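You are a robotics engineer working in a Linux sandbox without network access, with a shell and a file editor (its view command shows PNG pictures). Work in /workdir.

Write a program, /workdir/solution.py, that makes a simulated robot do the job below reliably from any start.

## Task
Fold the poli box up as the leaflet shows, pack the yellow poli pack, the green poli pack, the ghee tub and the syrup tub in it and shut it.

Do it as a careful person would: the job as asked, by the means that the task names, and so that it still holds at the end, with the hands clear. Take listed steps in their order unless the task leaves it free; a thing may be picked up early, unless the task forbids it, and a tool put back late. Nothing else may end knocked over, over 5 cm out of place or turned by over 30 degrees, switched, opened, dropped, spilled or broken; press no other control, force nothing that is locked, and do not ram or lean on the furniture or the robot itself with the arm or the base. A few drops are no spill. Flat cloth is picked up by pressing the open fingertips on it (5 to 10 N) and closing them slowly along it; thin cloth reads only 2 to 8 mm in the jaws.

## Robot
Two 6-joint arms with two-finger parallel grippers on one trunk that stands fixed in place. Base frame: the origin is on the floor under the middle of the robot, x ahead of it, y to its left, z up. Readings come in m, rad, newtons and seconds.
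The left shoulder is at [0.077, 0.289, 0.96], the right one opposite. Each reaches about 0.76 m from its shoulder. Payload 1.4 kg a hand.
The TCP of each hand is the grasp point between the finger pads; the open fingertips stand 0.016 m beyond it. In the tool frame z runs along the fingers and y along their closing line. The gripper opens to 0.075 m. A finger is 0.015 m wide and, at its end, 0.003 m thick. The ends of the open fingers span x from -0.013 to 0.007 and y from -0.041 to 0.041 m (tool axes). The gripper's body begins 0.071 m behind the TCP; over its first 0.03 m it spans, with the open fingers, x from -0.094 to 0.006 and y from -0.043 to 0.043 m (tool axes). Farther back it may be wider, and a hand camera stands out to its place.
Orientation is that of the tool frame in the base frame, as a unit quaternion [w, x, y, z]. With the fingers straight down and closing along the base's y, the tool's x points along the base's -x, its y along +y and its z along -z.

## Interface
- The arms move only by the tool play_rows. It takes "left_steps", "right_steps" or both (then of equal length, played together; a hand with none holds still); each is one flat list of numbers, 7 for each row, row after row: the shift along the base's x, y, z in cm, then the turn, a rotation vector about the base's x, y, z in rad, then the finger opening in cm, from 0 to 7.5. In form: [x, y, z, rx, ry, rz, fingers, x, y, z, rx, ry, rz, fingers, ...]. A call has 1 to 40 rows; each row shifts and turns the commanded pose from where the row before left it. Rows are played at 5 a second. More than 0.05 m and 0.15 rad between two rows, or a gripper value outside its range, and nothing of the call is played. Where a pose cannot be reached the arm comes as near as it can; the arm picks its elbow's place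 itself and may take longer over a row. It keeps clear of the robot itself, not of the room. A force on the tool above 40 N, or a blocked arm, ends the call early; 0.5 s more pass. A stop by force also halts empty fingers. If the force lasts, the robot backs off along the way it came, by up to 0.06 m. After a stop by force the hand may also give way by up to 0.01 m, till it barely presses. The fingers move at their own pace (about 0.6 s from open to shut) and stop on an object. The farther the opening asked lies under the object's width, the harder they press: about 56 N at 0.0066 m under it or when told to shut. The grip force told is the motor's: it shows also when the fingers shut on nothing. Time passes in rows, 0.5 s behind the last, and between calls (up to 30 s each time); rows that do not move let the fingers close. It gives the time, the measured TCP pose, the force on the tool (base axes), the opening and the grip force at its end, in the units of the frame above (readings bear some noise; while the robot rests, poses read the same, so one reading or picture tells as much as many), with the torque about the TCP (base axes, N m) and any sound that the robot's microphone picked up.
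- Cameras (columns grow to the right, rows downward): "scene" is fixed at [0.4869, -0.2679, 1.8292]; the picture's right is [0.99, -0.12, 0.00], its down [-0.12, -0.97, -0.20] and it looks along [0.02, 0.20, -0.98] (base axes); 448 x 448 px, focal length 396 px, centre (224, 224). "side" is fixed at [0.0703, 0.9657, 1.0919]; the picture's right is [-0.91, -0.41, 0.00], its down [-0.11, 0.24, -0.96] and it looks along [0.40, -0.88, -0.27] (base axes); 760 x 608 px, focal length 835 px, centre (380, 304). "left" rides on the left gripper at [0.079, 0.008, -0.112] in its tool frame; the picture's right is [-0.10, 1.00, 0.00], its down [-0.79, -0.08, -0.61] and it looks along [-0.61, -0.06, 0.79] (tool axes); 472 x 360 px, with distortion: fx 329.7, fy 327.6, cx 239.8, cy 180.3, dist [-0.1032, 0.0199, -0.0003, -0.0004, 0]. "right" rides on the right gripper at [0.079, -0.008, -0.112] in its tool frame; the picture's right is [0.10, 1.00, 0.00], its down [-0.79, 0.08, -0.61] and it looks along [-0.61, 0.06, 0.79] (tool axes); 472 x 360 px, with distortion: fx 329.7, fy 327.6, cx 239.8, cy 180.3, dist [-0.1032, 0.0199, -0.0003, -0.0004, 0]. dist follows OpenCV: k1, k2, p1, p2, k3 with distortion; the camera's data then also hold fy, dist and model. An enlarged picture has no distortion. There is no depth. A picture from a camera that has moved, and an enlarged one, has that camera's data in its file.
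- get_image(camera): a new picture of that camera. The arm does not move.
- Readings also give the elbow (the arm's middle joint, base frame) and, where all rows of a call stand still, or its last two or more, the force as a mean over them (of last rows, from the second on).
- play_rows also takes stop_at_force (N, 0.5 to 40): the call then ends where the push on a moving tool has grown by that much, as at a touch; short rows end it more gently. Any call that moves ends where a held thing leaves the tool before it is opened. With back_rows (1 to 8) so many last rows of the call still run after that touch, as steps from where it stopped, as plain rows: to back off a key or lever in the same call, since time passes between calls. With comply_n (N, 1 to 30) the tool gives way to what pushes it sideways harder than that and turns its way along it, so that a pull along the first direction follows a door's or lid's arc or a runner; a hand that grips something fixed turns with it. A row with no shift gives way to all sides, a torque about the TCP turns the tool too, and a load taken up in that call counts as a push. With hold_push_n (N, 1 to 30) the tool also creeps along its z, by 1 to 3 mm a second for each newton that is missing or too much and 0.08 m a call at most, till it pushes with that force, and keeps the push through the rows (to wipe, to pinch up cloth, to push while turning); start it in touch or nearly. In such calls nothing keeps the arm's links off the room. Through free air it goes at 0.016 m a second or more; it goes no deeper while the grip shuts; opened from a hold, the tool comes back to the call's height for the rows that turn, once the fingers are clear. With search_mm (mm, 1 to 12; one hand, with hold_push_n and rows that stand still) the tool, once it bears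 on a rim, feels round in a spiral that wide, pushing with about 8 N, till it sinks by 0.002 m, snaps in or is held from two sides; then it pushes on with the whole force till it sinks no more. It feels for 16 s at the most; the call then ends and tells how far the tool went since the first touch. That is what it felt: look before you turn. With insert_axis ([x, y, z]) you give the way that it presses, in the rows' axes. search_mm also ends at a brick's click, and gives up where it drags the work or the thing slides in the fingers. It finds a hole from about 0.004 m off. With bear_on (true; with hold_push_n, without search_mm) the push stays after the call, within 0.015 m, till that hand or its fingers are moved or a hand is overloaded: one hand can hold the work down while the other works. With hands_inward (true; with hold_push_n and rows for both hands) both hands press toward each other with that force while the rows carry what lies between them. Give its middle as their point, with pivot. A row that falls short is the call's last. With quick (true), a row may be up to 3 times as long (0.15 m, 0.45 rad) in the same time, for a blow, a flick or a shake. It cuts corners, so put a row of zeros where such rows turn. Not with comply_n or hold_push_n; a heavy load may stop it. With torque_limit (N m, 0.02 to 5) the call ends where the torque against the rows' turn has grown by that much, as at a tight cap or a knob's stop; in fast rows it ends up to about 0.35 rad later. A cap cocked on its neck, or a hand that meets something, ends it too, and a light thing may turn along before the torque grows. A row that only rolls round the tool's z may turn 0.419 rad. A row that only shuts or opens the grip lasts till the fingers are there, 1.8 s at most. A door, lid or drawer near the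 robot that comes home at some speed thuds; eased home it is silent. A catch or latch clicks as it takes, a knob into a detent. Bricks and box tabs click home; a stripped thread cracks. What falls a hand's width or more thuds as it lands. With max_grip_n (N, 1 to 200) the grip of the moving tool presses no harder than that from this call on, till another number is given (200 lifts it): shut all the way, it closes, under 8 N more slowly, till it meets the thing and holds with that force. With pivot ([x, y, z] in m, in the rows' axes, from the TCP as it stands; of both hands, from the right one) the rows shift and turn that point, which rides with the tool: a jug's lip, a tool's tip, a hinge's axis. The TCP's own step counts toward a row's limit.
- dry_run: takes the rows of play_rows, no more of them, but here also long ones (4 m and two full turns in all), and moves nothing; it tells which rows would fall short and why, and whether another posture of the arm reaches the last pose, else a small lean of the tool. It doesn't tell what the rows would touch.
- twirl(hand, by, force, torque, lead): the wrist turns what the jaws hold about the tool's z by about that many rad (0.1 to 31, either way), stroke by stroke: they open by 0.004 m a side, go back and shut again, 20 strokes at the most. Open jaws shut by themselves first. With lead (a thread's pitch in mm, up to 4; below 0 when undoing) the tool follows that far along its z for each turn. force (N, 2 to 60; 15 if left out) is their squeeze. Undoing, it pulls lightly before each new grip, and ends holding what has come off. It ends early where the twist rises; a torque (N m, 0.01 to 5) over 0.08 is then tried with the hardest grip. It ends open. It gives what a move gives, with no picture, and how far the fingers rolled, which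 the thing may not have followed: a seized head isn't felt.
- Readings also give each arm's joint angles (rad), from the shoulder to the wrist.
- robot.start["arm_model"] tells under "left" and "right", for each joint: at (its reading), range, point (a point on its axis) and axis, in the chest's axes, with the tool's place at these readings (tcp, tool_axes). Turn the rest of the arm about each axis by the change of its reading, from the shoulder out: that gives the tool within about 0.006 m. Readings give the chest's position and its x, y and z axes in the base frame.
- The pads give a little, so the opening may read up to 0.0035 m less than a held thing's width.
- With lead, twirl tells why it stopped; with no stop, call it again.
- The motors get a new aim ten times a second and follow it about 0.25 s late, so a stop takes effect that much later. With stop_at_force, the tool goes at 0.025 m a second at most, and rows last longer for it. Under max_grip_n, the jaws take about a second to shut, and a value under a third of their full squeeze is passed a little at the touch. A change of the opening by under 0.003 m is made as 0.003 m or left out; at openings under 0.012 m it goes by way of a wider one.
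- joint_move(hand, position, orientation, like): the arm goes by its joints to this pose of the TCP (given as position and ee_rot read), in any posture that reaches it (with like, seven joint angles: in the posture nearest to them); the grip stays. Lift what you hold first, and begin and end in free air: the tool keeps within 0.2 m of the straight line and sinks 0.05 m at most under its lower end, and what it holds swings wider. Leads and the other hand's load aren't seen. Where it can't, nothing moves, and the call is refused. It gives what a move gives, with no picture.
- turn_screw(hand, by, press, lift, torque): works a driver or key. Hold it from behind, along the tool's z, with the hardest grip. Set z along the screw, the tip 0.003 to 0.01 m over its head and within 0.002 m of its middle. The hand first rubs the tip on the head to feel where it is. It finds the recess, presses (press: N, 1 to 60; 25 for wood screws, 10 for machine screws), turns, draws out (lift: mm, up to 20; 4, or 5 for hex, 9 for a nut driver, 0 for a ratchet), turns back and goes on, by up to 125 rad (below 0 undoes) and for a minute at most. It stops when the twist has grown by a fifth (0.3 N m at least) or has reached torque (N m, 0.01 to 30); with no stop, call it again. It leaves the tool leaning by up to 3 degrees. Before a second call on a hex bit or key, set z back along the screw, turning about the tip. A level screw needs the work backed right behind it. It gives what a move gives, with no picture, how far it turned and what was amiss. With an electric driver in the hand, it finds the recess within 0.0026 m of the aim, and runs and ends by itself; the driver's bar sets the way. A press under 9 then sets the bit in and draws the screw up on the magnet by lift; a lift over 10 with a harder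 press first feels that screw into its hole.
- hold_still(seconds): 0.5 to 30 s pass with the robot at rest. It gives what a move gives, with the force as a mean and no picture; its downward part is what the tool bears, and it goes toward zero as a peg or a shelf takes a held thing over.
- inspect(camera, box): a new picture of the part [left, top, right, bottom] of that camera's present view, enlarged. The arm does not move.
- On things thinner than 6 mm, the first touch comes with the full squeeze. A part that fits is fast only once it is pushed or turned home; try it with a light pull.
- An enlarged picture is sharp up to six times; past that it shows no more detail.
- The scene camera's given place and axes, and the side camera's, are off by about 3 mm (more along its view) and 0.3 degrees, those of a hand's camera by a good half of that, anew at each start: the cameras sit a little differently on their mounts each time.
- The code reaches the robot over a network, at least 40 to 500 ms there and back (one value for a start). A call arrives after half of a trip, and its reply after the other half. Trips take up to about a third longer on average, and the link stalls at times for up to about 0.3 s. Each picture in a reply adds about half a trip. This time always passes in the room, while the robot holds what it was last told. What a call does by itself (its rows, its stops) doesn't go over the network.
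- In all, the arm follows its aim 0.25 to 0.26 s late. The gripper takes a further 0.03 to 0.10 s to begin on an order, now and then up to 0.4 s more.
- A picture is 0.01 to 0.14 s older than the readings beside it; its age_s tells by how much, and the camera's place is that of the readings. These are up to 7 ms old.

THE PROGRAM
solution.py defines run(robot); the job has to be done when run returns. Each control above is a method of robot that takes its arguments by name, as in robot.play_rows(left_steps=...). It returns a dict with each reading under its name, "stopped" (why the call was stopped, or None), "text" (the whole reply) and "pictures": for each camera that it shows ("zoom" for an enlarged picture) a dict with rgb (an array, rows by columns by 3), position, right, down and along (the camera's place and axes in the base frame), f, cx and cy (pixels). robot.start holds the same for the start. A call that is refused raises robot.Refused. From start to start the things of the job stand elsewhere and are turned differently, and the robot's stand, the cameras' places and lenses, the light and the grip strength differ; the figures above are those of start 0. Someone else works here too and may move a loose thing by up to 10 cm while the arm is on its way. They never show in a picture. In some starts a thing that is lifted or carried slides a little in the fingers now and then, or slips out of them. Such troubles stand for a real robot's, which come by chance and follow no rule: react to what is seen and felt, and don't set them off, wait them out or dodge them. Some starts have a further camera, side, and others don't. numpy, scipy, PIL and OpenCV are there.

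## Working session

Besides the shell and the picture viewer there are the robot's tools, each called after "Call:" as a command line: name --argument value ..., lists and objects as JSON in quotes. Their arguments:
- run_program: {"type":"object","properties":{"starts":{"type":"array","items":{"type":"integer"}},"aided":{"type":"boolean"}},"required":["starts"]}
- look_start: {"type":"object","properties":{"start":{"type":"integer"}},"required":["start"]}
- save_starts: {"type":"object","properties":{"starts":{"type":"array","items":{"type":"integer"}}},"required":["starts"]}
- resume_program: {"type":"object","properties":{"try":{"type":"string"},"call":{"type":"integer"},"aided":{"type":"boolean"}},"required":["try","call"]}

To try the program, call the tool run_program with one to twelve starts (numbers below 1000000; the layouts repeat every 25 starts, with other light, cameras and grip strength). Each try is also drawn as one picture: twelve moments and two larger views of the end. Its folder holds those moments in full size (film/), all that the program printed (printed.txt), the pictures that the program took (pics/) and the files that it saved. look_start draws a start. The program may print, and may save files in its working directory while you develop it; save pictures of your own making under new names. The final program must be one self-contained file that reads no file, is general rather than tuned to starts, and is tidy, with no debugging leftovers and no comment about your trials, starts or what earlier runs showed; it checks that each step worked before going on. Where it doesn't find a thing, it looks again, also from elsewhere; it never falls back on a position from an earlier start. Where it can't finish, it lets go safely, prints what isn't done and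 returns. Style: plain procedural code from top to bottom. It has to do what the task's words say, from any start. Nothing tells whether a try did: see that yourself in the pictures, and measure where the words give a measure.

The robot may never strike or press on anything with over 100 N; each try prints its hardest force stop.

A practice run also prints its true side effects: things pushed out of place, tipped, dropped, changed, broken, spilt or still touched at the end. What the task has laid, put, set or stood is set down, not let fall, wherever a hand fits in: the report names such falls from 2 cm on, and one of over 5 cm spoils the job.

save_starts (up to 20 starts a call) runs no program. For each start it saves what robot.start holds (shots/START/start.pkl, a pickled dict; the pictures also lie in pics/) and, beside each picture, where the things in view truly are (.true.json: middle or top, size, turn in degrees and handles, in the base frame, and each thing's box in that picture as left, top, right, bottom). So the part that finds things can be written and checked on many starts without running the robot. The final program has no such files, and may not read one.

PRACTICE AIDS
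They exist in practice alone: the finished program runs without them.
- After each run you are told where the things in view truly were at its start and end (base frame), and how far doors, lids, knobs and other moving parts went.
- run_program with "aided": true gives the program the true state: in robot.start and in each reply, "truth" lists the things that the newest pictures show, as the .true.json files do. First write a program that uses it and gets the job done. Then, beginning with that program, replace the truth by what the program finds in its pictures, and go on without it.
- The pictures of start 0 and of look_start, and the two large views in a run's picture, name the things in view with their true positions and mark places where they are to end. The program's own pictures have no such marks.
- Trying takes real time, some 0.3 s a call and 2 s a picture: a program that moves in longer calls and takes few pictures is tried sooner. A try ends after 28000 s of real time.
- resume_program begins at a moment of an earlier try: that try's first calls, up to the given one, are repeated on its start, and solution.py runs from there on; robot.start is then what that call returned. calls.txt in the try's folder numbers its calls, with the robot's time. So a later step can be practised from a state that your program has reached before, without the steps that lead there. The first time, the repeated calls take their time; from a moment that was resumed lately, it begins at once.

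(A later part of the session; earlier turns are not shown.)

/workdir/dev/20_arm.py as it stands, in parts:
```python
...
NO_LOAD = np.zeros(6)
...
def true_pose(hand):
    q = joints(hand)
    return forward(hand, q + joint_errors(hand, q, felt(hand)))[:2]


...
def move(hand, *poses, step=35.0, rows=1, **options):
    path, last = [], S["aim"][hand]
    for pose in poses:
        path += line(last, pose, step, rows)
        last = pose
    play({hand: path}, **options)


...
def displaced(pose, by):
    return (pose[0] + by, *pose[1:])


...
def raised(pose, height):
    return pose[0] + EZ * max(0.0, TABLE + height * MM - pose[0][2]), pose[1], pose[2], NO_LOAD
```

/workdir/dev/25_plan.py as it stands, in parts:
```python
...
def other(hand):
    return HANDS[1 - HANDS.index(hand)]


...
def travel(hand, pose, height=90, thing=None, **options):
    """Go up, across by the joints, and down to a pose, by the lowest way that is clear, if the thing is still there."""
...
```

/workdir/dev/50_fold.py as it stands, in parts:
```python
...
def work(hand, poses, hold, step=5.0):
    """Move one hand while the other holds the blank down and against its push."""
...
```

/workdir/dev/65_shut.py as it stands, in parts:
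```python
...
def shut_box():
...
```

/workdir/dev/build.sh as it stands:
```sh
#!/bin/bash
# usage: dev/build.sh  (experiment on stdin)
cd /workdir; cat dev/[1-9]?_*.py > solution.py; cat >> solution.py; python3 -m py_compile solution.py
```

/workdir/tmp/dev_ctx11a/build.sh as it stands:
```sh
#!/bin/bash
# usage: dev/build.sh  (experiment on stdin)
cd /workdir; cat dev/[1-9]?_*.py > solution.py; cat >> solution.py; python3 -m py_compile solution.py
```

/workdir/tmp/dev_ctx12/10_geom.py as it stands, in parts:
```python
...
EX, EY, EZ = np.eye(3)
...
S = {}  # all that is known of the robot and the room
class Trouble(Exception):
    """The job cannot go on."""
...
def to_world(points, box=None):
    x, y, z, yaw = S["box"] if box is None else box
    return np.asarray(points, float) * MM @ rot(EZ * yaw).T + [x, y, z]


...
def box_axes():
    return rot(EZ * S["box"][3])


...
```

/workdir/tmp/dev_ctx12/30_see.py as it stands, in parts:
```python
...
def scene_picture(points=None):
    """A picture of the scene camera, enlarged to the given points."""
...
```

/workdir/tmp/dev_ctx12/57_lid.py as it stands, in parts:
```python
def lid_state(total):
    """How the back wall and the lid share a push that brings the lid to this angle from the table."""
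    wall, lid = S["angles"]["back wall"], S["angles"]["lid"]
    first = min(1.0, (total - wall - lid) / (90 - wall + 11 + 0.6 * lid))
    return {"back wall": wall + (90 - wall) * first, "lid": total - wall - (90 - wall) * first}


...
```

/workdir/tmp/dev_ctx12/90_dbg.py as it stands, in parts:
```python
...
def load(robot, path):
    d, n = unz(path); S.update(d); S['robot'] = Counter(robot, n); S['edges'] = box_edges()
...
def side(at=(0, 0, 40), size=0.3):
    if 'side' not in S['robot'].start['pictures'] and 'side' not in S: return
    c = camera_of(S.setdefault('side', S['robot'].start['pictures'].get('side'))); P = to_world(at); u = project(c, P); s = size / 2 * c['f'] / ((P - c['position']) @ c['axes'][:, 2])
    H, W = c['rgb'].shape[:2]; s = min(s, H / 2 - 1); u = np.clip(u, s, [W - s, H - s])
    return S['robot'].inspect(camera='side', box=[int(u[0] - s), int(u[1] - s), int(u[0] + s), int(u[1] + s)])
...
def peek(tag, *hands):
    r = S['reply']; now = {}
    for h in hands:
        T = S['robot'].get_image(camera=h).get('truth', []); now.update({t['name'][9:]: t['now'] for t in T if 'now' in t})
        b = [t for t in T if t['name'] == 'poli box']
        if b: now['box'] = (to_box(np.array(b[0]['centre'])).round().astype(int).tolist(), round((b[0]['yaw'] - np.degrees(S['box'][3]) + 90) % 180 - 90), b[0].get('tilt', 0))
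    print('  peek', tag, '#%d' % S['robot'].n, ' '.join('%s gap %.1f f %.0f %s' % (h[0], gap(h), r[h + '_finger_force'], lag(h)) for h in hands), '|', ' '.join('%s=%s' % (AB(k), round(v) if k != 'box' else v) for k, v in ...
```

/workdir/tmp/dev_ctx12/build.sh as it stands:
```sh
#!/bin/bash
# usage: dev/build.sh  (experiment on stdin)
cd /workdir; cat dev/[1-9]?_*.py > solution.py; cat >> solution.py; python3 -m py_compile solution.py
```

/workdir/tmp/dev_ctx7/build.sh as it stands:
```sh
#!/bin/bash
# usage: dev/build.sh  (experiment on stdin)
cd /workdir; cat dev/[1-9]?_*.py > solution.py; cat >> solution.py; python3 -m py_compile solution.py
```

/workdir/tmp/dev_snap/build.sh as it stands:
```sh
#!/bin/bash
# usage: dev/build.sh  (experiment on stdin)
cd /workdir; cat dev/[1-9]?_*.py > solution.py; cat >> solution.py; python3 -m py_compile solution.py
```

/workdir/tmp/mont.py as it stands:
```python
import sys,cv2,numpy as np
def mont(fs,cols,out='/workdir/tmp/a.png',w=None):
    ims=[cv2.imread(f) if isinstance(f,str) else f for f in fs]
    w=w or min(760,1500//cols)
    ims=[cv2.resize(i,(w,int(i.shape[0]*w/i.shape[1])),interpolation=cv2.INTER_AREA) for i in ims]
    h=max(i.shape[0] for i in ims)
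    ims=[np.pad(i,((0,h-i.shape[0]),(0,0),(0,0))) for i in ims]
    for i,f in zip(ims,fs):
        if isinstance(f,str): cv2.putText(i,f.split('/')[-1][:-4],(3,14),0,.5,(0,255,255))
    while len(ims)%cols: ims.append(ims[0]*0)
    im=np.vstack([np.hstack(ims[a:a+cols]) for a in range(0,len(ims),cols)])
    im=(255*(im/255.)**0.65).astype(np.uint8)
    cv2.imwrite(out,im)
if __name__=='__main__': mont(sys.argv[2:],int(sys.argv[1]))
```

```bash
cd /workdir; cat dev/45_slide.py
```

```text
# ---------------------------------------------------------------- sliding the box and the tray

GRID = np.array([0.02, 0.02, 0, np.radians(10)])
WAY = np.array([1, 1, 0, 0.15])  # what a shift and a turn count toward the length of a way


def shape_of(name):
    if name == "box":
        return outline_points(S["angles"], step=30)
    rim = along_outline(footprint(np.zeros(4), TRAY)[:, :2] / MM, 15)[0]
    return np.c_[rim, np.full(len(rim), 40)]


def carried(pose, start, end):
    """Where a pose that keeps its place on a thing is when the thing has been moved."""
    M = rot(EZ * (end[3] - start[3]))
    return end[:3] + M @ (pose[0] - start[:3]), M @ pose[1], pose[2], (pose[3].reshape(2, 3) @ M.T).ravel()


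def carried_solids(solids, start, end):
    M = rot(EZ * (end[3] - start[3]))
    return [(A @ M.T, b + A @ (M.T @ end[:3] - start[:3]), *rest) for A, b, *rest in solids]


def shift(name, pose):
    """Take note that the box or the tray has moved, with what lies on it."""
    for k in [k for k in S["goods"] if carrier(k) == name]:
        S["goods"][k] = np.r_[to_world(in_frame(S[name], S["goods"][k][:3]), pose), S["goods"][k][3] + pose[3] - S[name][3]]
    S[name] = pose


def standing_sides():
    return [name for name in SIDES if S["angles"][name] > 70 and S["angles"]["back wall"] + S["angles"]["lid"] < 120]


def ways(name, floor=None):
    """The poses to which the box or the tray can be slid, the lengths of the ways, and a function that gives a way."""
    turns = 18 if name == "tray" or standing_sides() else 0
    index = np.mgrid[-25:26, -30:31, 0:1, -turns:turns + 1][:, :, :, 0]
    poses, points, floor = S[name] + np.moveaxis(index, 0, -1) * GRID, shape_of(name), floor_room(name) if floor is None else floor
    reach = np.min([np.linalg.norm((poses[:, :, 0, :3] - foot)[..., :2], axis=-1) for foot, _ in S["feet"].values()], 0)
    near = (S["top"][cells(poses[:, :, 0])] > 60) & (reach < max(0.62 if name == "box" else 0.7, reach[25, 30] + 0.02))
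    near[25, 30] = True
    room = np.full(poses.shape[:3], -np.inf)
    for k in range(room.shape[2]):
        room[near, k] = elbow_room(name, poses[near, k], points, floor)
    free = room > min(room[25, 30, turns] - 2, 8)
    number = np.pad(np.where(free, np.cumsum(free).reshape(free.shape) - 1, -1), 1, constant_values=-1)
    poses, room, links = poses[free], room[free], []
    for step in np.mgrid[-1:2, -1:2, -1:2].reshape(3, -1).T[:13]:
        a, b = number.ravel(), np.roll(number, step, (0, 1, 2)).ravel()
        a, b = a[(a >= 0) & (b >= 0)], b[(a >= 0) & (b >= 0)]
        links.append((np.linalg.norm((poses[a] - poses[b]) * WAY, axis=1) * (1 + 40 / np.maximum(room[[a, b]].min(0), 2) ** 1.5), a, b))
    length, a, b = (np.concatenate(column) for column in zip(*links))
    grips, banned = handles(name), np.zeros(len(poses), bool)

    def spanned():
        open_ = ~banned[a] & ~banned[b]
        return dijkstra(sparse.csr_matrix((length[open_], (a[open_], b[open_])), (len(poses),) * 2), False, number[26, 31, turns + 1], True)

    def route(pose):
        """The way to a pose, along all of which a hand can take the thing, or None."""
        for _ in range(6):
            lengths, before = spanned()
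            chain = [np.linalg.norm((poses - pose) * WAY, axis=1).argmin()]
            if np.isinf(lengths[chain[0]]):
                break
            while before[chain[-1]] >= 0:
                chain.append(before[chain[-1]])
            path, done = poses[chain[::-1]], 0
            while done < len(path) - 1 and (count := next_leg(grips, path[done:], 4)[1]) > 1:
                done += count - 1
            if done == len(path) - 1:
                return path
            near = np.linalg.norm((poses - path[done + 1]) * WAY, axis=1)
            banned[near < np.linalg.norm((poses - path[max(0, done - 1)]) * WAY, axis=1).clip(0, 0.05)] = True
        return None

    lengths = spanned()[0]
    kept = np.isfinite(lengths) & ((room > 10) | (lengths == 0))
    return poses[kept], lengths[kept], route


def along(option, start, poses, fixed, riding):
    """An option's clearance when the thing that it works on, and the obstacles that ride with it, are at each of many poses."""
    hand, gaps = option[1], np.full(len(poses), -np.inf)
    p, R, opening, load = (a[0] for a in stacked([option[2]]))
    spins = Rotation.from_rotvec((poses[:, 3:] - start[3]) * EZ).as_matrix()
    p, R = (p - start[:3]) @ spins.swapaxes(1, 2) + poses[:, None, :3], spins[:, None] @ R
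    fit = np.flatnonzero(inverse(hand, p, R)[1].min(1) > 0.03)
    for part in np.array_split(fit, len(fit) // 300 + 1) if len(fit) else []:
        loads = (load.reshape(-1, 3) @ spins[part].swapaxes(1, 2)).reshape(len(part), -1, 6)
        clear, middles = assess(hand, p[part], R[part], opening + 0 * loads[..., 0], loads, fixed)
        middles = (middles[:, ::2] - poses[part, None, None, :3]) @ spins[part, None] + start[:3]
        gaps[part] = np.min([clear] + [distance(middles, solid).min(1) / MM for solid in riding], 0)
    return gaps


def rough_merits(options, start, poses, fixed, riding, enough=20):
    """For each of many poses of a thing, the merit of the best option for one hand."""
    merits = np.full(len(poses), -np.inf)
    for option in sorted(options, key=lambda option: option[0]):
        open_ = np.flatnonzero(merits < 0.7 * enough - option[0])
        if len(open_):
            gaps = along(option, start, poses[open_], fixed, riding)
            merits[open_] = np.maximum(merits[open_], np.where(gaps > 0, np.minimum(gaps, enough) - option[0], -np.inf))
    return merits


def on_thing(thing, point, axes, opening):
    """The pose with the fingertips at a point, given in the frame of a thing."""
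    M = rot(EZ * thing[3])
    return thing[:3] + M @ (point - axes[:, 2] * TIP) * MM, M @ axes, float(opening), NO_LOAD


def handles(name):
    """Options to slide a thing, the fixed obstacles and those that ride with it. Its details tell how hard a hand presses."""
    grips = []
    if name == "tray":
        riding = [solid(pose, GOODS[k][0]) for k, pose in S["goods"].items() if carrier(k) == "tray"]
        rim = [(x * 128, y, 90) for x in (-1, 1) for y in (-70, 0, 70)] + [(x, y * 98, 0) for y in (-1, 1) for x in (-100, -45, 45, 100)]
        for x, y, yaw in rim:
            for flip in (0, 180):
                for tilt, sway in ((-42, 0), (-28, 0), (-14, 0), (0, 0), (20, 0), (0, -12), (0, 12), (-20, -12), (-20, 12)):
                    axes = turn(EZ, yaw + flip) @ turn(EX, sway) @ turn(EY, tilt) @ DOWN
                    grip = on_thing(S["tray"], np.array([x, y, 4 + abs(tilt) / 10]), axes, 28)
                    grips.append((abs(tilt) / 6 + abs(sway) / 2, loaded(grip, -EZ * 3), 0))
        fixed = panels()
    else:
        for side in standing_sides():
            for y in (-55, -20, 20, 55):
                for flip in (-1, 1):
                    grips += [(abs(lean) / 5 + abs(y) / 30, tool((PANELS[side][1][0], y, 28), turn(EX, lean) @ facing(EX, flip), 30), 0)
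                              for lean in (-35, -18, 0, 18, 35)]
        closed = S["angles"]["back wall"] + S["angles"]["lid"] > 150
        for x, y in [] if grips else [(x, y) for x in (-45, 0, 45) for y in (-40, 5, 50)]:
            for yaw in range(0, 360, 30):
                grips += [(abs(tilt) / 6 + np.hypot(x, y) / 30, tool((x, y, CARD + 1 + 45 * closed + abs(tilt) / 12),
                                                                      turn(EZ, yaw) @ turn(EY, tilt) @ DOWN, 70), 10) for tilt in (-36, -18, 0, 18)]
        fixed, riding = [tray_solid()], [] if closed else sweeping([{}], SIDES)
    options = [(cost, hand, [raised(grip, 85), grip], press) for cost, grip, press in grips for hand in HANDS]
    return sorted(options, key=lambda option: option[0]), S[name], fixed, riding


def next_leg(grips, path, least):
    """The best option to take a thing along a path, and for how many of its poses that will do."""
    options, start, fixed, riding = grips
    best = (-np.inf, None, 0)
    moved = [(*option[:2], [carried(pose, start, path[0]) for pose in option[2]], option[3]) for option in options]
    riding = carried_solids(riding, start, path[0])
    for merit, option, _ in rank(moved, fixed + riding, least):
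        if 12 * len(path) + min(merit, 15 - option[0]) > best[0]:
            gaps = along(option, path[0], path, fixed, riding)
            count = np.argmin(np.r_[gaps, 0] > least)
            best = max(best, (12 * count + gaps[:count].min(initial=15) - option[0], option, count), key=lambda entry: entry[0])
    return best[1:]


def drag(name, option, path):
    """Pinch a thing or press on it, and take it along a path."""
    _, hand, (above, grip), press = option
    travel(hand, above, 90, name)
    move(hand, grip, step=8)
    held = grip if press else shut(grip)
    poses = [carried(held, path[0], pose) for pose in path]
    if press:
        push = unit((path[-1] - path[0])[:3]) * (0.35 * press + 0.4 * len(S["packed"]))
        way = [loaded(held, -EZ * press), *[loaded(pose, push - EZ * press) for pose in poses], loaded(poses[-1], -EZ * press), poses[-1]]
    else:
        play({hand: [(*held[:3], grip[3])] * 4})
        if not 0.8 < gap(hand) < 7:
            raise Setback("the pinch missed")
        way = poses
    try:
        move(hand, *way, step=12)
    finally:
        p, R = S["aim"][hand][:2]
        shift(name, path[np.argmin([np.linalg.norm(pose[0] - p) + 0.1 * np.linalg.norm(pose[1] - R) for pose in poses])])
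    end = (*poses[-1][:2], grip[2], NO_LOAD)
    play({hand: [end] * 4})
    move(hand, raised(end, 85), step=12)


def slide(name, path):
    """Take the box or the tray along a path, with as few grips as will do."""
    if path is None:
        raise Setback("there is no way to slide the " + name)
    while len(path) > 1:
        path = np.vstack([S[name], path[1:]])
        option, count = next_leg(handles(name), path, 0)
        if count < 2:
            raise Setback("no hand can take the " + name + " farther")
        drag(name, option, path[:count])
        park(option[1])
        look_at(name)
        path = path[count - 1:]


def best_station(job, least, enough):
    """The merit of the best place for a job, if it has more than the least, and the way there."""
    start, (boxes, lengths, route) = S["box"], ways("box")
    works, obstacles, holds, hold_obstacles, *shapes = job + (None, [])[len(job) - 2:]
    kept = (np.round((boxes - start)[:, [0, 1, 3]] / GRID[[0, 1, 3]]).sum(1) % 2 == 0) | (len(boxes) < 1500)
    reach = np.array([np.linalg.norm((boxes[:, :3] - foot)[:, :2], axis=1) for foot, _ in S["feet"].values()])
    kept &= (reach.max(0) < 0.68 if holds else True) & (reach.min(0) < 0.56)
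    if shapes:
        kept[kept] = elbow_room("box", boxes[kept], swept(shapes)[::2], None, shapes) > 10
    boxes, costs, tried = boxes[kept], 18 * lengths[kept], []
    hopes = 50 + rough_merits(works, start, boxes, [tray_solid()], obstacles) - costs - 100 * np.maximum(reach.max(0)[kept] - 0.54, 0) * bool(holds)
    while len(boxes) and len(tried) < 70:
        k, best = hopes.argmax(), max([least] + [entry[0] for entry in tried])
        if hopes[k] <= best + 2 or len(tried) > 8 and best > enough:
            break
        S["box"] = boxes[k]
        moved = [(*option[:2], [carried(pose, start, boxes[k]) for pose in option[2]], None) for option in works]
        merit = plan(moved, carried_solids(obstacles, start, boxes[k]), holds, carried_solids(hold_obstacles, start, boxes[k]), *shapes)[0]
        S["box"] = start
        tried.append((merit - costs[k], k))
        off = np.linalg.norm((boxes - boxes[k]) * WAY, axis=1)
        hopes = np.where(off < 0.03, -np.inf, hopes - np.clip(hopes[k] - tried[-1][0], -10, 35) * 0.7 * np.exp(-(off / 0.09) ** 2))
    for merit, k in sorted(tried, reverse=True)[:6]:
        if merit > least and (path := route(boxes[k])) is not None:
            return merit, path
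    return -np.inf, None


def stow_tray():
    """Slide the tray out of the way, to where a hand can still take it. Tells whether it has moved."""
    trays, lengths, route = ways("tray")
    outlines = placed(shape_of("tray")[::3], trays)[..., :2]
    gains = np.minimum(np.linalg.norm(outlines - [0.42, 0.08], axis=-1).min(1), 0.3) - 0.12 * lengths
    better = np.argsort(-gains)[:600]
    better = better[gains[better] > gains[lengths.argmin()] + 0.02]
    options, start, fixed, riding = handles("tray")
    better = better[rough_merits(options, start, trays[better], fixed, riding) > 8]
    path = best_route(trays[better], gains[better], route)
    if path is not None:
        slide("tray", path)
    return path is not None


def best_route(poses, merits, route):
    """The way to the best of these poses that has one, or None."""
    return next((path for k in spread(poses, merits, 6) if (path := route(poses[k])) is not None), None)


def spread(poses, merits, count):
    """Indices of the best poses that lie well apart."""
    merits, chosen = merits.copy(), []
    while len(chosen) < count and np.isfinite(merits).any():
        chosen.append(merits.argmax())
        merits[np.linalg.norm((poses - poses[chosen[-1]]) * WAY, axis=1) < 0.035] = -np.inf
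    return np.array(chosen, int)


def ready(job, good=50):
    """Bring the box to a place where a job can be done, and give the options for the two hands."""
    for _ in range(4):
        here = job()
        merit, work, hold = plan(*here)
        if merit > good:
            break
        better, path = best_station(here, merit + 2, good)
        if max(better, merit) < good - 12 and stow_tray():
            merit, work, hold = plan(*here)
            better, path = best_station(here, merit + 2, good)
        if path is None:
            break
        slide("box", path)
        good, work = min(good, better - 8), None
    if not work:
        raise Setback("there is no room for it")
    return work, hold
```

```bash
cd /workdir; for s in 102 104 106 107 111; do echo "=== $s"; tmp/L runs/090_start$s/log.txt | grep -v 'hardest press' | sed -n '/== shut/,$p' | cut -c1-160; done; cat dev/57_lid.py; for s in 101 102 104 106 107 108 111; do grep 'see box' runs/090_start$s/log.txt | grep 'LW' | head -3 | cut -c1-150; echo; done
```

```text
=== 102
== shut the box
shut_lid BW=88 L=93 LF=87
 ready [399, 117, 156] merit 46 l c10 [0, 125, 197] t22 r23 r c3 [-30, 103, 38] t26 r49
 work lag [17 -3 -4] F [-2 1 -9]
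 see box #487 q0.95 d[-4, 5, 5] err[0, -1, 0] BW=87 L=95 LF=87
@487 stage shut the box t=1713 real=1313
 slide box [395, 121, 161] -> [355, 181, 161]
 drag lag [ 1 -5 0] F [ 0 2 -10]
 see box #497 q0.94 d[-1, 1, 1] err[0, 0, 0] LS=88
 slide tray [533, -138, 48] -> [493, -38, 58]
 see tray #507 q0.98 d[4, -1, 0]
END 507 real 1344 LS=88 RS=89 LFE=90 RFE=90 LBE=89 RBE=89 FW=90 WT=90 IW=90 BW=87 L=96 LLW=91 RLW=94 LF=87
=== 104
== shut the box
shut_lid BW=88 L=93 LF=87
 slide box [425, -31, 12] -> [445, -31, 42]
 see box #462 q0.88 d[4, -2, -1] err[7, 1, 0] LF=94(47)
 ready [448, -33, 40] merit 42 r c10 [0, 124, 191] t20 r7 l c3 [30, 103, 38] t26 r56 cpu 7
 work lag [-13 3 6] F [ 0 -2 -12]
 see box #475 q0.95 d[6, -14, -4] err[7, 0, 0] BW=87 L=95 LF=87
@475 stage shut the box t=1818 real=1330
 slide box [454, -47, 36] -> [534, 133, 36]
 drag lag [ 2 9 -2] F [ -4 11 -12]
 see box #485 q0.94 d[-5, 6, -3] err[6, 0, 0] L=98
 slide tray [423, -319, 91] -> [363, -119, 91]
 >> 489 move/drag ['the right forearm leant on something, up to 5 N']
 see tray #495 q0.98 d[0, 0, 0]
END 495 real 1365 LS=90 RS=88 LFE=90 RFE=90 LBE=88 RBE=89 FW=90 WT=90 IW=90 BW=87 L=98 LLW=95 RLW=92 LF=87
=== 106
== shut the box
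shut_lid BW=88 L=93 LF=87
 slide tray [432, 62, 122] -> [712, -238, 132]
 see tray #478 q0.97 d[10, 9, 0]
 slide box [320, 323, 11] -> [380, 83, 161]
 see box #489 q0.99 d[1, 10, 1] err[0, -2, 0] 
 ready [381, 93, 162] merit 39 l c10 [0, 131, 189] t20 r31 r c3 [-30, 103, 38] t26 r42 cpu 11
 work lag [18 -8 -6] F [-9 5 -7]
 see box #502 q0.93 d[3, 12, 6] err[0, -2, 0] BW=87 L=96 LF=87
@502 stage shut the box t=1809 real=1352
 slide tray [722, -229, 132] -> [662, -49, 52]
 see tray #512 q0.97 d[-3, -4, 0]
 see tray #522 q0.97 d[-1, -1, 1]
END 522 real 1384 LS=88 RS=88 LFE=90 RFE=90 LBE=90 RBE=90 FW=90 WT=90 IW=90 BW=87 L=96 LLW=93 RLW=93 LF=87
=== 107
== shut the box
shut_lid BW=88 L=93 LF=87
 ready [411, -79, 22] merit 51 r c10 [0, 122, 191] t20 r24 l c3 [30, 103, 38] t26 r43
 work lag [-14 25 -1] F [ 4 1 -9]
 see box #456 q0.68 d[11, -28, 0] err[3, 0, 0] BW=87 L=88 LF=45
 see box #457 q0.70 d[0, 0, 0] err[3, 0, 0] BW=87 L=89 LF=44
press_down BW=88 L=93 LF=87
 ready [422, -107, 22] merit 70 r c0 [0, -78, 52] t0 r-4 None
 see box #463 q0.95 d[0, -1, 0] err[3, -1, 0] BW=86 L=94 LF=87
@463 stage shut the box t=1693 real=1367
END 463 real 1367 LS=90 RS=90 LFE=90 RFE=90 LBE=88 RBE=89 FW=90 WT=90 IW=90 BW=86 L=94 LLW=91 RLW=93 LF=87
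=== 111
== shut the box
shut_lid BW=88 L=93 LF=87
 slide tray [400, -9, 136] -> [720, -229, 136]
 see tray #427 q0.98 d[1, 2, 0]
 see tray #437 q0.98 d[6, 7, 0]
 slide box [407, 294, 25] -> [447, 134, 145]
 see box #447 q0.86 d[3, 7, -1] err[5, 0, 0] LF=48
 ready [450, 141, 144] merit 48 l c10 [0, 126, 197] t22 r5 r c3 [-30, 103, 38] t26 r62 cpu 11
 work lag [17 0 -6] F [-8 -1 -7]
 see box #460 q0.94 d[3, 10, 4] err[5, 0, 0] BW=87 L=96 LF=87
@460 stage shut the box t=1702 real=1261
 slide tray [726, -222, 136] -> [566, -62, 46]
 see tray #470 q0.97 d[10, -6, 0]
 see tray #480 q0.98 d[12, -13, -1]
 slide tray [578, -75, 45] -> [578, -35, 45]
 see tray #490 q0.98 d[-1, -5, 0]
 slide tray [578, -40, 45] -> [558, -60, 45]
 see tray #500 q0.99 d[-1, 6, 0]
END 500 real 1330 LS=91 RS=90 LFE=90 RFE=90 LBE=90 RBE=90 FW=90 WT=90 IW=90 BW=87 L=96 LLW=91 RLW=93 LF=87


def lid_state(total):
    """How the back wall and the lid share a push that brings the lid to this angle from the table."""
    wall, lid = S["angles"]["back wall"], S["angles"]["lid"]
    first = min(1.0, (total - wall - lid) / (90 - wall + 11 + 0.6 * lid))
    return {"back wall": wall + (90 - wall) * first, "lid": total - wall - (90 - wall) * first}


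def on_lid(x, length, state):
    """A point on the outside of the lid, so far from its crease, and the way in which it is pushed shut."""
    R, t = panel_frames({**S["angles"], **state})["lid"]
    return R @ [x, 144.6 + length, 0] + t, R[:, 2]


def lid_stroke(x, axes, totals):
    """The shut fingers take the lid by its end and push it over."""
    def pose(total, share, off=0.0):
        length = np.interp(total, (90, 150), (195, 120)) if total > 90 else 223
        point, normal = on_lid(x, length, lid_state(total))
        tip = point + axes[:, 2] * 28 * (total <= 90) + EY * (5 + off)
        return tool(tip, axes, 0, force=normal * share * TORQUE * 180 / length)

    rest = S["angles"]["back wall"] + S["angles"]["lid"]
    return [pose(totals[0], 0, 25)] + [pose(a, 0.8) for a in totals[1:]], [pose(a, 0.3) for a in totals[-2:3:-1]] + [pose(65, 0, 30)]


def lid_job(end=130):
    totals = np.linspace(S["angles"]["back wall"] + S["angles"]["lid"], end, 9)
    works = []
    for x in (-50, 0, 50):
        for roll in range(0, 360, 45):
            for lean in (-30, 0, 30):
                for tilt in (0, 20):
                    strokes = lid_stroke(x, turn(EX, -tilt) @ turn(EY, lean) @ turn(EZ, roll) @ DOWN, totals)
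                    works += [(abs(lean) / 6 + abs(x) / 25 + tilt / 10, hand, strokes[0], strokes) for hand in HANDS]
    states = [lid_state(a) for a in totals]
    places = [(abs(x) / 30, x, y) for x in (-40, 0, 40) for y in (-50, -30, -10)]
    return works, sweeping(states, ("lid", "lid flap")), holds_at(places, 12), sweeping(states), *states[::2]


def roll_stroke(name, tip, way, flip, end, yielding={}):
    """The fingers take a panel and turn it about its crease; the panels that bear it give way to the angles given."""
    rest, last = S["angles"][name], springs_back_to(end)

    def state(angle, share):
        return {name: angle, **{k: S["angles"][k] + (v - S["angles"][k]) * share for k, v in yielding.items()}}

    def pose(angle, share=0.0, opening=0.0, back=0.0):
        return pinching(name, tip, way, flip, opening, back, **state(angle, share))

    fold, back = np.linspace((rest, 0), (end, 1), 13)[1:], np.linspace((end, 1), (last, 0), 7)[1:]
    strokes = ([pose(rest, 0, 45, 40), pose(rest, 0, 45), pose(rest)], [pose(*a) for a in fold], [pose(*a) for a in back],
               [pose(last, 0, 25), pose(last, 0, 25, 40)])
    return strokes, strokes[0][:2] + strokes[1][1::2] + strokes[3][1:], [state(*a) for a in [(rest, 0)] * 2 + [*fold[1::2], (last, 0)]]


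def base_places():
    return [(0, x, y) for x in (-50, 0, 50) for y in (-55, -20, 20)]


def wing_job(name, end=164):
    sx, works = np.sign(PANELS[name][1][0]), []
    for lean in (6, 12, 18):
        strokes, keys, states = roll_stroke(name, (sx * 119, 294), -90 - sx * lean, -sx, end)
        works += [(abs(lean - 12) / 3, hand, keys, strokes) for hand in HANDS]
    return works, sweeping(states, (name, "lid"), ("lid flap",)), holds_at(base_places(), 10), sweeping(states), *states[::3]


def flap_job(end=95):
    works = []
    for x in (-40, 0, 40):
        for flip in (-1, 1):
            for lean in (-30, -15, 0, 15, 30):
                strokes, keys, states = roll_stroke("lid flap", (x, 344), lean - 90, flip, end, {"back wall": S["angles"]["back wall"] - 15})
                works += [(abs(lean) / 6 + abs(x) / 25, hand, keys, strokes) for hand in HANDS]
    return works, sweeping(states, ("lid flap", "lid")), holds_at(base_places(), 10), sweeping(states), *states[::3]


def push_lid(hand, strokes, hold):
    push, back = strokes
    take_hold(hold)
    travel(hand, push[0], 110)
    work(hand, push[1:] + back, hold, 10)


def fold_lid():
    for name in handiest(["back wall"], 14, None):
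        attempt(lambda: tilt_job(name, 70), pinch_and_turn, {name: 22.0, "lid": 0.0})
    for name in handiest(["back wall"], 32, None):
        attempt(lid_job, push_lid, {name: 40.0, "lid": 16.0}, 42)
    for name in handiest(WINGS, 89, wing_job):
        attempt(lambda: wing_job(name), roll_and_hold, {name: 93.0, "lid flap": -7.0})
    for name in handiest(["lid flap"], 43, None):
        attempt(flap_job, pinch_and_turn, {name: 50.0})
    see box #332 q0.93  d[-1, 3, 0] err[-1, 1, 0] LLW=91 LF=-10(-6)
    see box #357 q0.96  d[-1, -2, -1] err[0, 0, 0] RLW=91 LF=-12(-8)
    see box #474 WIDE q0.87  d[41, -92, -3] err[-1, 0, 0] BW=49 L=56 RLW=86 LF=57

    see box #352 q0.98  d[-1, 1, 0] err[-1, -1, 0] LLW=91 LF=-5(-7)
    see box #377 q0.99  d[-1, -1, -1] err[-1, -2, 0] RLW=94 LF=-13(-8)

    see box #345 q0.94  d[0, 1, 0] err[7, 1, 1] LLW=92 LF=-9(-6)
    see box #370 q0.98  d[-1, -1, 0] err[7, 1, 0] RLW=92 LF=-5(-8)

    see box #344 q0.98  d[0, 0, 0] err[0, -1, 0] LLW=92 LF=-5(-6)
    see box #369 q0.94  d[1, -1, -1] err[1, -2, 0] RLW=94 LF=-9(-6)

    see box #350 q0.99  d[0, 0, 0] err[2, 0, 0] LLW=90 LF=-5(-7)
    see box #376 q0.97  d[0, 0, -1] err[3, -1, 0] RLW=93 LF=-11(-8)

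    see box #410 q0.97  d[-2, 1, 0] err[8, -5, 0] LLW=90 LF=-14(-7)
    see box #435 q0.95  d[-2, -1, 0] err[8, -6, 0] RLW=92 LF=-14(-8)
    see box #558 q0.94  d[-3, 2, 0] err[8, -5, 0] BW=53 L=51 LLW=96 RLW=83 LF=31

    see box #303 q0.99  d[-1, 2, 0] err[6, -1, 0] LLW=91 LF=-5(-8)
    see box #328 q0.95  d[0, -1, -1] err[5, -1, 0] RLW=94 LF=-9(-8)
```

```bash
cd /workdir; cat tmp/x2.py; cat dev/10_geom.py | sed -n 1,150p | grep -n -i 'wing\|flap\|ear' | head -20
```

```text
@wrap('work')
def _(f, hand, poses, hold):
    for k, p in enumerate(poses):
        f(hand, [p], hold)
        if k in (2, 4, 5, 6, 8): peek(k, hand, other(hand)); side((0, 0, 50), .32)
def run(robot):
    sys.stdout = open('log.txt', 'w', buffering=1)
    load(robot, '/workdir/runs/082_start23/state_535.pkz')
    try:
        import glob, json
        g = sorted(glob.glob('/workdir/runs/082_start23/pics/*side.json'))
        if g: S['side'] = dict(json.load(open(g[0])), rgb=np.zeros((608, 760, 3)))
        shut_box(); side((0, 0, 50), .32)
        attempt(flush_job, press_down, {"back wall": 88.0, "lid": 93.0, "lid flap": 87.0}, 44); side((0, 0, 50), .32)
        let_go(); tray_home()
    except Exception: traceback.print_exc(file=sys.stdout)
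66:FRONT_EAR = [(94.8, -93.3), (94.8, -153), (127.5, -153), (137.7, -133), (137.7, -93.3)]
67:BACK_EAR = [(137.7, 93.3), (137.7, 128.5), (127.5, 148.3), (94.8, 148.3), (94.8, 93.3)]
68:WING = [(87, 151), (95, 153), (103, 158.5), (111, 167), (119, 179.5), (127, 195), (127, 305.4), (87, 321)]
74:    "left front ear": ("left side", (0, -93.3), -EX, mirrored(FRONT_EAR)),
75:    "right front ear": ("right side", (0, -93.3), -EX, FRONT_EAR),
76:    "left back ear": ("left side", (0, 93.3), EX, mirrored(BACK_EAR)),
77:    "right back ear": ("right side", (0, 93.3), EX, BACK_EAR),
84:    "left lid wing": ("lid", (-87, 0), EY, mirrored(WING)),
85:    "right lid wing": ("lid", (87, 0), -EY, WING),
86:    "lid flap": ("lid", (0, 327.6), EX, both_halves([(82, 327.6), (70.6, 367.5)])),
88:SIDES, WINGS = ("left side", "right side"), ("left lid wing", "right lid wing")
89:EARS = [name for name in PANELS if name.endswith("ear")]
```

```bash
cd /workdir; cat > tmp/x3.py <<'E'
def sidecam(run):
    import glob, json
    g = sorted(glob.glob(f'/workdir/runs/{run}/pics/*side.json'))
    if g: S['side'] = dict(json.load(open(g[0])), rgb=np.zeros((608, 760, 3)))
def shut_lid(hand, strokes, hold):
    draw, tuck, again = strokes
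    travel(hand, draw[0], 200, "box")
    for k, p in enumerate(draw[1:]):
        move(hand, p, step=10); peek(k, hand); scene_picture(to_world(np.array([(-150,-200,0),(150,250,0),(150,-200,0),(-150,250,0)]))); side((0, 50, 80), .4)
    raise Trouble('x')
def run(robot):
    sys.stdout = open('log.txt', 'w', buffering=1)
    load(robot, '/workdir/runs/090_start101/state_434.pkz'); sidecam('090_start101')
    try: shut_box()
    except Exception: traceback.print_exc(file=sys.stdout)
E
dev/build.sh < tmp/x3.py; ls runs/090_start10[18]/pics/000*side*
```

```text
runs/090_start101/pics/000_side.json
runs/090_start101/pics/000_side.png
runs/090_start108/pics/000_side.json
runs/090_start108/pics/000_side.png
```

Call:
resume_program --try "090_start101" --call 434 --aided true

```text
start 101: the program ran to its end; ended at 1621 s after 35 calls; force stops 1, the hardest at 40 N; side effects: poli tray was pushed out of place; poli box lid is still touched; picture: runs/091_start101/film.png
truly, at the start (base frame, m): poli box middle [0.407, 0.157, 0.741], turned 7.0 degrees; poli pack middle [0.328, -0.183, 0.757], turned 98.0 degrees; poli box inside top [0.407, 0.159, 0.743], turned 7.0 degrees; poli pack middle [0.407, -0.172, 0.757], turned 98.0 degrees; ghee tub middle [0.498, -0.205, 0.759], turned 98.0 degrees; syrup tub middle [0.485, -0.116, 0.759], turned 98.0 degrees; order tray middle [0.412, -0.171, 0.746], turned 98.0 degrees; poli box left side middle [0.292, 0.143, 0.741], turned to 0.0 degrees (shut 90.0, open 0.0); poli box left front ear middle [0.308, 0.021, 0.741], turned to -0.0 degrees (shut 90.0, open 0.0); poli box left back ear middle [0.277, 0.262, 0.741], turned to 0.0 degrees (shut 90.0, open 0.0); poli box inner wall middle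 [0.429, -0.016, 0.741], turned to 0.0 degrees (shut 90.0, open 0.0); poli box front wall middle [0.422, 0.038, 0.741], turned to -0.0 degrees (shut 90.0, open 0.0); poli box wall top middle [0.426, 0.01, 0.741], turned to -0.0 degrees (shut 90.0, open 0.0); poli box back wall middle [0.392, 0.277, 0.741], turned to -0.0 degrees (shut 90.0, open 0.0); poli box right side middle [0.522, 0.172, 0.741], turned to 0.0 degrees (shut 90.0, open 0.0); poli box right front ear middle [0.537, 0.05, 0.741], turned to -0.0 degrees (shut 90.0, open 0.0)
truly, at the end (base frame, m): poli box middle [0.452, -0.015, 0.741], turned 35.0 degrees; poli pack middle [0.403, -0.038, 0.756], turned 126.0 degrees; poli box inside top [0.451, -0.014, 0.743], turned 35.0 degrees; poli pack middle [0.449, -0.004, 0.756], turned 126.0 degrees; ghee tub middle [0.468, 0.052, 0.758], turned 125.0 degrees; syrup tub middle [0.51, -0.007, 0.758], turned 125.0 degrees; poli box lid flap middle [0.506, -0.092, 0.842], turned to 46.4 degrees (shut 90.0, open 0.0); poli box wall top middle [0.506, -0.092, 0.79], turned to 89.5 degrees (shut 90.0, open 0.0); poli box left front ear middle [0.455, -0.128, 0.766], turned to 89.6 degrees (shut 90.0, open 0.0); poli box inner wall middle [0.504, -0.089, 0.766], turned to 89.6 degrees (shut 90.0, open 0.0); poli box front wall middle [0.508, -0.094, 0.766], turned to 89.4 degrees (shut 90.0, open 0.0); poli box lid middle [0.447, -0.007, 0.82], turned to 69.8 degrees (shut 90.0, open 0.0); poli box left lid wing middle [0.382, -0.065, 0.804], turned to 92.1 degrees (shut 90.0, open 0.0); poli box left side middle [0.377, -0.068, 0.766], turned to 89.2 degrees (shut 90.0, open 0.0); poli box right front ear middle [0.557, -0.056, 0.766], turned to 89.6 degrees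 (shut 90.0, open 0.0); poli box right lid wing middle [0.523, 0.035, 0.804], turned to 92.5 degrees (shut 90.0, open 0.0)
truly, parts that move: poli box left side turns from 90 (shut) to 0 (open) degrees: 0 at the start, 0 to 147.1 on the way, 89.2 at the end; poli box left front ear turns from 90 (shut) to 0 (open) degrees: -0 at the start, -29.7 to 157 on the way, 89.6 at the end; poli box left back ear turns from 90 (shut) to 0 (open) degrees: 0 at the start, -27.3 to 157.4 on the way, 90 at the end; poli box inner wall turns from 90 (shut) to 0 (open) degrees: 0 at the start, 0 to 108.6 on the way, 89.6 at the end; poli box front wall turns from 90 (shut) to 0 (open) degrees: -0 at the start, -0.3 to 90.5 on the way, 89.4 at the end; poli box wall top turns from 90 (shut) to 0 (open) degrees: -0 at the start, -0.2 to 90.8 on the way, 89.5 at the end; poli box back wall turns from 90 (shut) to 0 (open) degrees: -0 at the start, -2.5 to 86 on the way, 86 at the end; poli box right side turns from 90 (shut) to 0 (open) degrees: 0 at the start, 0 to 146.1 on the way, 89.3 at the end
```

```bash
cd /workdir; grep -v 'hardest press' runs/091_start101/log.txt | cut -c1-260 | head -20; ls runs/091_start101/pics | grep png | tr '\n' ' '; sed -n 434,448p runs/090_start101/calls.txt | tr '\n' ';'
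```

```text
shut_lid BW=88 L=93 LF=87
  ready [451, -16, 35] merit -inf r c12 [-30, 127, 190] t20 r16 l c3 [0, 103, 38] t26 r50 cpu 4
  peek 0 #439 r gap 74.5 f 0 lag [ 1  0 -1] F [3 2 2] | L=12 LF=46 LLW=92 RLW=92 BW=31 LBE=90 RBE=90 LS=89 RS=89 WT=90 B=([1, 0, 1], 0, 0)
  peek 1 #443 r gap 74.5 f 0 lag [ 0 -3 -4] F [10  5  6] | LF=46 L=14 LLW=92 RLW=92 BW=46 LBE=90 RBE=90 LS=89 RS=89 WT=90 B=([1, 0, 1], 0, 0)
  peek 2 #447 r gap 74.5 f 0 lag [-1 -4 -4] F [7 3 5] | LF=46 L=18 LLW=92 RLW=92 LBE=90 BW=59 RBE=90 LS=89 RS=89 WT=90 B=([1, 0, 1], 0, 0)
  peek 3 #451 r gap 74.5 f 0 lag [ 0 -2 -4] F [4 1 3] | LF=46 L=21 LLW=92 RLW=92 LBE=90 BW=72 LS=89 RBE=90 WT=90 RS=89 B=([1, 0, 1], 0, 0)
  peek 4 #455 r gap 74.5 f 0 lag [ 0 -1 -4] F [0 0 1] | LF=46 L=25 LLW=92 RLW=92 LS=89 WT=90 LBE=90 BW=86 IW=90 LFE=90 B=([1, 0, 1], 0, 0)
  peek 5 #459 r gap 74.5 f 0 lag [ 0  4 -5] F [ 5 -1  4] | LF=46 L=36 LLW=92 RLW=92 WT=90 LS=89 IW=90 LFE=90 FW=89 RFE=90 B=([1, 0, 1], 0, 0)
  peek 6 #463 r gap 74.5 f 0 lag [0 4 0] F [1 0 0] | LF=46 L=52 LLW=92 WT=90 LFE=90 IW=90 FW=89 RLW=92 LS=89 RFE=90 B=([1, 0, 1], 0, 0)
  peek 7 #467 r gap 74.5 f 0 lag [0 3 1] F [ 4 -1  0] | LF=46 WT=90 LFE=90 IW=90 FW=89 L=70 LLW=92 LS=89 RFE=90 RLW=92 B=([1, 0, 1], 0, 0)
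Traceback (most recent call last):
  File "solution.py", line 2624, in run
    try: shut_box()
         ~~~~~~~~^^
  File "solution.py", line 2419, in shut_box
    attempt(*((flush_job, press_down) if ajar < 8 else (shut_job, shut_lid)), {"back wall": 88.0, "lid": 93.0, "lid flap": 87.0}, 44)
    ~~~~~~~^^^^^^^^^^^^^^^^^^^^^^^^^^^^^^^^^^^^^^^^^^^^^^^^^^^^^^^^^^^^^^^^^^^^^^^^^^^^^^^^^^^^^^^^^^^^^^^^^^^^^^^^^^^^^^^^^^^^^^^^^^
  File "solution.py", line 2540, in g
    def g(*a, **k): return f(old, *a, **k)
                           ~^^^^^^^^^^^^^^
495_zoom.png 497_zoom.png 500_right.png 501_zoom.png 502_zoom.png 504_right.png 505_zoom.png 506_zoom.png 508_right.png 509_zoom.png 510_zoom.png 512_right.png 513_zoom.png 514_zoom.png 516_right.png 517_zoom.png 518_zoom.png 520_right.png 521_zoom.png 522_zoom.png 524_right.png 525_zoom.png 526_zoom.png 528_right.png 529_zoom.png 530_zoom.png 434 1582.0 s inspect;435 1593.0 s play_rows;436 1593.3 s inspect;437 1595.4 s play_rows;438 1604.2 s play_rows;439 1606.2 s play_rows;440 1613.0 s play_rows;441 1614.8 s play_rows;442 1623.4 s play_rows;443 1627.0 s play_rows;444 1628.9 s play_rows;445 1634.5 s play_rows;446 1641.0 s play_rows;447 1641.2 s inspect;448 1654.6 s inspect;
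```

```bash
cd /workdir; cat > tmp/x3.py <<'E'
def sidecam(run):
    import glob, json
    g = sorted(glob.glob(f'/workdir/runs/{run}/pics/*side.json'))
    if g: S['side'] = dict(json.load(open(g[0])), rgb=np.zeros((608, 760, 3)))
def pk(tag, *h): peek(tag, *h); side((0, 0, 60), .4)
def shut_lid(hand, strokes, hold):
    draw, tuck, again = strokes
    backing, rest = (*hold[2][0][:3], NO_LOAD), dict(S["angles"])
    behind = displaced(backing, box_axes()[:, 1] * 0.02)
    travel(hand, draw[0], 200, "box")
    move(hand, *draw[1:], step=10)
    pk('drawn', hand)
    trail = np.clip((true_pose(hand)[0] - draw[-1][0])[2], -0.002, 0.008)
    S["angles"].update(lid_state(160))
    travel(other(hand), behind, 110)
    pk('behind', hand, other(hand))
    S["angles"] = rest
    move(other(hand), backing, step=5)
    pk('backing', hand, other(hand))
    for k, p in enumerate(tuck):
        work(hand, [displaced(p, -EZ * trail)], hold); pk(k, hand, other(hand))
    move(hand, (*tuck[-1][:3], NO_LOAD), raised(tuck[-1], 110), step=6)
    pk('up', hand, other(hand))
    raise Trouble('x')
def run(robot):
    sys.stdout = open('log.txt', 'w', buffering=1)
    load(robot, '/workdir/runs/090_start101/state_434.pkz'); sidecam('090_start101')
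    try: shut_box()
    except Trouble: pass
    except Exception: traceback.print_exc(file=sys.stdout)
E
dev/build.sh < tmp/x3.py
```

```text
(no output)
```

Call:
resume_program --try "090_start101" --call 434 --aided true

```text
start 101: the program ran to its end; ended at 1649 s after 55 calls; force stops 0; side effects: poli tray was pushed out of place; poli box lid is still touched; picture: runs/092_start101/film.png
truly, at the start (base frame, m): poli box middle [0.407, 0.157, 0.741], turned 7.0 degrees; poli pack middle [0.328, -0.183, 0.757], turned 98.0 degrees; poli box inside top [0.407, 0.159, 0.743], turned 7.0 degrees; poli pack middle [0.407, -0.172, 0.757], turned 98.0 degrees; ghee tub middle [0.498, -0.205, 0.759], turned 98.0 degrees; syrup tub middle [0.485, -0.116, 0.759], turned 98.0 degrees; order tray middle [0.412, -0.171, 0.746], turned 98.0 degrees; poli box left side middle [0.292, 0.143, 0.741], turned to 0.0 degrees (shut 90.0, open 0.0); poli box left front ear middle [0.308, 0.021, 0.741], turned to -0.0 degrees (shut 90.0, open 0.0); poli box left back ear middle [0.277, 0.262, 0.741], turned to 0.0 degrees (shut 90.0, open 0.0); poli box inner wall middle [0.429, -0.016, 0.741], turned to 0.0 degrees (shut 90.0, open 0.0); poli box front wall middle [0.422, 0.038, 0.741], turned to -0.0 degrees (shut 90.0, open 0.0); poli box wall top middle [0.426, 0.01, 0.741], turned to -0.0 degrees (shut 90.0, open 0.0); poli box back wall middle [0.392, 0.277, 0.741], turned to -0.0 degrees (shut 90.0, open 0.0); poli box right side middle [0.522, 0.172, 0.741], turned to 0.0 degrees (shut 90.0, open 0.0); poli box right front ear middle [0.537, 0.05, 0.741], turned to -0.0 degrees (shut 90.0, open 0.0)
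truly, at the end (base frame, m): poli box middle [0.492, -0.067, 0.741], turned 15.0 degrees; poli pack middle [0.438, -0.072, 0.756], turned 106.0 degrees; poli pack middle [0.493, -0.055, 0.756], turned 105.0 degrees; ghee tub middle [0.531, -0.009, 0.758], turned 104.0 degrees; syrup tub middle [0.551, -0.081, 0.758], turned 105.0 degrees; poli box lid middle [0.489, -0.057, 0.809], turned to 81.0 degrees (shut 90.0, open 0.0); poli box left back ear middle [0.406, 0.006, 0.766], turned to 90.9 degrees (shut 90.0, open 0.0); poli box left lid wing middle [0.407, -0.086, 0.792], turned to 92.0 degrees (shut 90.0, open 0.0); poli box lid flap middle [0.516, -0.162, 0.825], turned to 24.0 degrees (shut 90.0, open 0.0); poli box back wall middle [0.467, 0.028, 0.766], turned to 86.4 degrees (shut 90.0, open 0.0); poli box wall top middle [0.515, -0.158, 0.79], turned to 89.4 degrees (shut 90.0, open 0.0); poli box left side middle [0.403, -0.09, 0.766], turned to 89.2 degrees (shut 90.0, open 0.0); poli box inner wall middle [0.514, -0.154, 0.766], turned to 89.7 degrees (shut 90.0, open 0.0); poli box front wall middle [0.516, -0.161, 0.766], turned to 89.4 degrees (shut 90.0, open 0.0); poli box right lid wing middle [0.574, -0.043, 0.792], turned to 92.4 degrees (shut 90.0, open 0.0); poli box right back ear middle [0.531, 0.039, 0.766], turned to 90.9 degrees (shut 90.0, open 0.0)
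truly, parts that move: poli box left side turns from 90 (shut) to 0 (open) degrees: 0 at the start, 0 to 89.2 on the way, 89.2 at the end; poli box left front ear turns from 90 (shut) to 0 (open) degrees: -0 at the start, -0 to -0 on the way, -0 at the end; poli box left back ear turns from 90 (shut) to 0 (open) degrees: 0 at the start, 0 to 90.9 on the way, 90.9 at the end; poli box inner wall turns from 90 (shut) to 0 (open) degrees: 0 at the start, 0 to 89.7 on the way, 89.7 at the end; poli box front wall turns from 90 (shut) to 0 (open) degrees: -0 at the start, -0 to 89.4 on the way, 89.4 at the end; poli box wall top turns from 90 (shut) to 0 (open) degrees: -0 at the start, -0 to 89.6 on the way, 89.4 at the end; poli box back wall turns from 90 (shut) to 0 (open) degrees: -0 at the start, -0 to 90.6 on the way, 86.4 at the end; poli box right side turns from 90 (shut) to 0 (open) degrees: 0 at the start, 0 to 89.4 on the way, 89.3 at the end
```

```bash
cd /workdir; grep -v 'hardest press\|work lag' runs/092_start101/log.txt | sed 's/ [LR][FB]E=[0-9]*//g; s/ \(WT\|IW\|FW\)=[0-9]*//g' | cut -c1-260 | head -20; ls runs/092_start101/pics | grep zoom.png | tr '\n' ' '
```

```text
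shut_lid BW=88 L=93 LF=87
  ready [451, -16, 35] merit -inf r c12 [-30, 127, 190] t20 r16 l c3 [0, 103, 38] t26 r50 cpu 4
  peek drawn #440 r gap 74.5 f 0 lag [-1  2 -1] F [1 0 0] | LF=46 L=70 LLW=92 LS=89 RLW=92 RS=89 B=([1, 0, 1], 0, 0)
  peek behind #444 r gap 74.5 f 0 lag [ 0  2 -2] F [3 0 1] l gap 0.0 f 45 lag [ 0 -2  0] F [-3  4  0] | BW=90 LF=46 L=71 LLW=92 LS=89 B=([1, 0, 1], 0, 0)
  peek backing #448 r gap 74.5 f 0 lag [ 0  2 -2] F [3 0 1] l gap 0.0 f 44 lag [ 1 -1  2] F [-1  2 -1] | BW=90 LF=46 L=71 LLW=92 RLW=92 B=([1, 0, 1], 0, 0)
  peek 0 #452 r gap 74.5 f 0 lag [-3 -7 -4] F [4 1 0] l gap 0.0 f 44 lag [-1  5  0] F [ 1 -1  0] | BW=90 LF=46 L=74 LLW=92 LS=89 B=([1, 0, 1], 0, 0)
  peek 1 #456 r gap 75.0 f 3 lag [-17   6 -14] F [6 4 0] l gap 0.0 f 43 lag [ 2 -7  2] F [-1 -4  0] | BW=90 L=82 LF=47 LLW=92 LS=89 B=([-6, -3, 1], -6, 0)
  peek 2 #460 r gap 74.5 f 1 lag [-26  59 -18] F [ 6 -2  1] l gap 0.0 f 45 lag [ 11 -44  12] F [-3  2  0] | BW=90 LLW=92 L=86 LS=89 RLW=92 RS=89 B=([-15, -36, 1], -14, 0)
  peek 3 #464 r gap 74.5 f 0 lag [-25  60  -1] F [ 6  0 -4] l gap 0.0 f 44 lag [ 11 -47  16] F [-3  1  0] | BW=90 L=87 LLW=92 LS=89 RLW=92 RS=89 B=([-15, -36, 1], -14, 0)
  peek 4 #468 r gap 74.3 f 0 lag [-24  61  17] F [ 7  1 -8] l gap 0.0 f 44 lag [ 15 -62  20] F [-4  4  0] | BW=90 L=88 LLW=92 LS=89 RLW=92 RS=89 B=([-14, -37, 1], -14, 0)
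  peek 5 #472 r gap 74.1 f 0 lag [-3 20  4] F [ 5 -5 -4] l gap 0.0 f 44 lag [-2 -2  4] F [ 0  3 -1] | L=87 LLW=92 LS=89 BW=91 LF=26 B=([3, -65, 1], -20, 0)
  peek 6 #476 r gap 74.3 f 0 lag [-4  2 -3] F [ 7 -2 -2] l gap 0.0 f 45 lag [-3  0  3] F [ 0  1 -1] | L=87 LLW=92 LS=89 BW=90 LF=32 RLW=92 B=([3, -65, 1], -20, 0)
  peek 7 #480 r gap 74.3 f 0 lag [-4  1 -3] F [ 7 -3 -5] l gap 0.0 f 44 lag [-3  0  3] F [ 0  1 -1] | L=88 LLW=92 LS=89 BW=91 LF=22 RLW=92 B=([4, -66, 1], -20, 0)
  peek 8 #484 r gap 74.3 f 0 lag [-4  2  4] F [  7  -3 -10] l gap 0.0 f 44 lag [-2 -1  3] F [-1  2 -1] | L=88 LLW=92 LS=89 BW=90 LF=8 RLW=92 B=([4, -66, 1], -20, 0)
  peek up #488 r gap 74.5 f 0 lag [-2  1 -4] F [10 -3  4] l gap 0.0 f 44 lag [-2 -1  3] F [-1  2 -1] | L=81 LLW=92 LF=24 BW=86 LS=89 RLW=92 B=([4, -66, 1], -20, 0)
496_zoom.png 498_zoom.png 503_zoom.png 507_zoom.png 511_zoom.png 515_zoom.png 519_zoom.png 523_zoom.png 527_zoom.png 531_zoom.png 535_zoom.png 539_zoom.png 543_zoom.png 547_zoom.png 551_zoom.png 
```

```bash
cd /workdir/runs/092_start101/pics; python3 /workdir/tmp/mont.py 3 511_zoom.png 515_zoom.png 519_zoom.png 523_zoom.png 531_zoom.png 535_zoom.png
```

```text
(no output)
```

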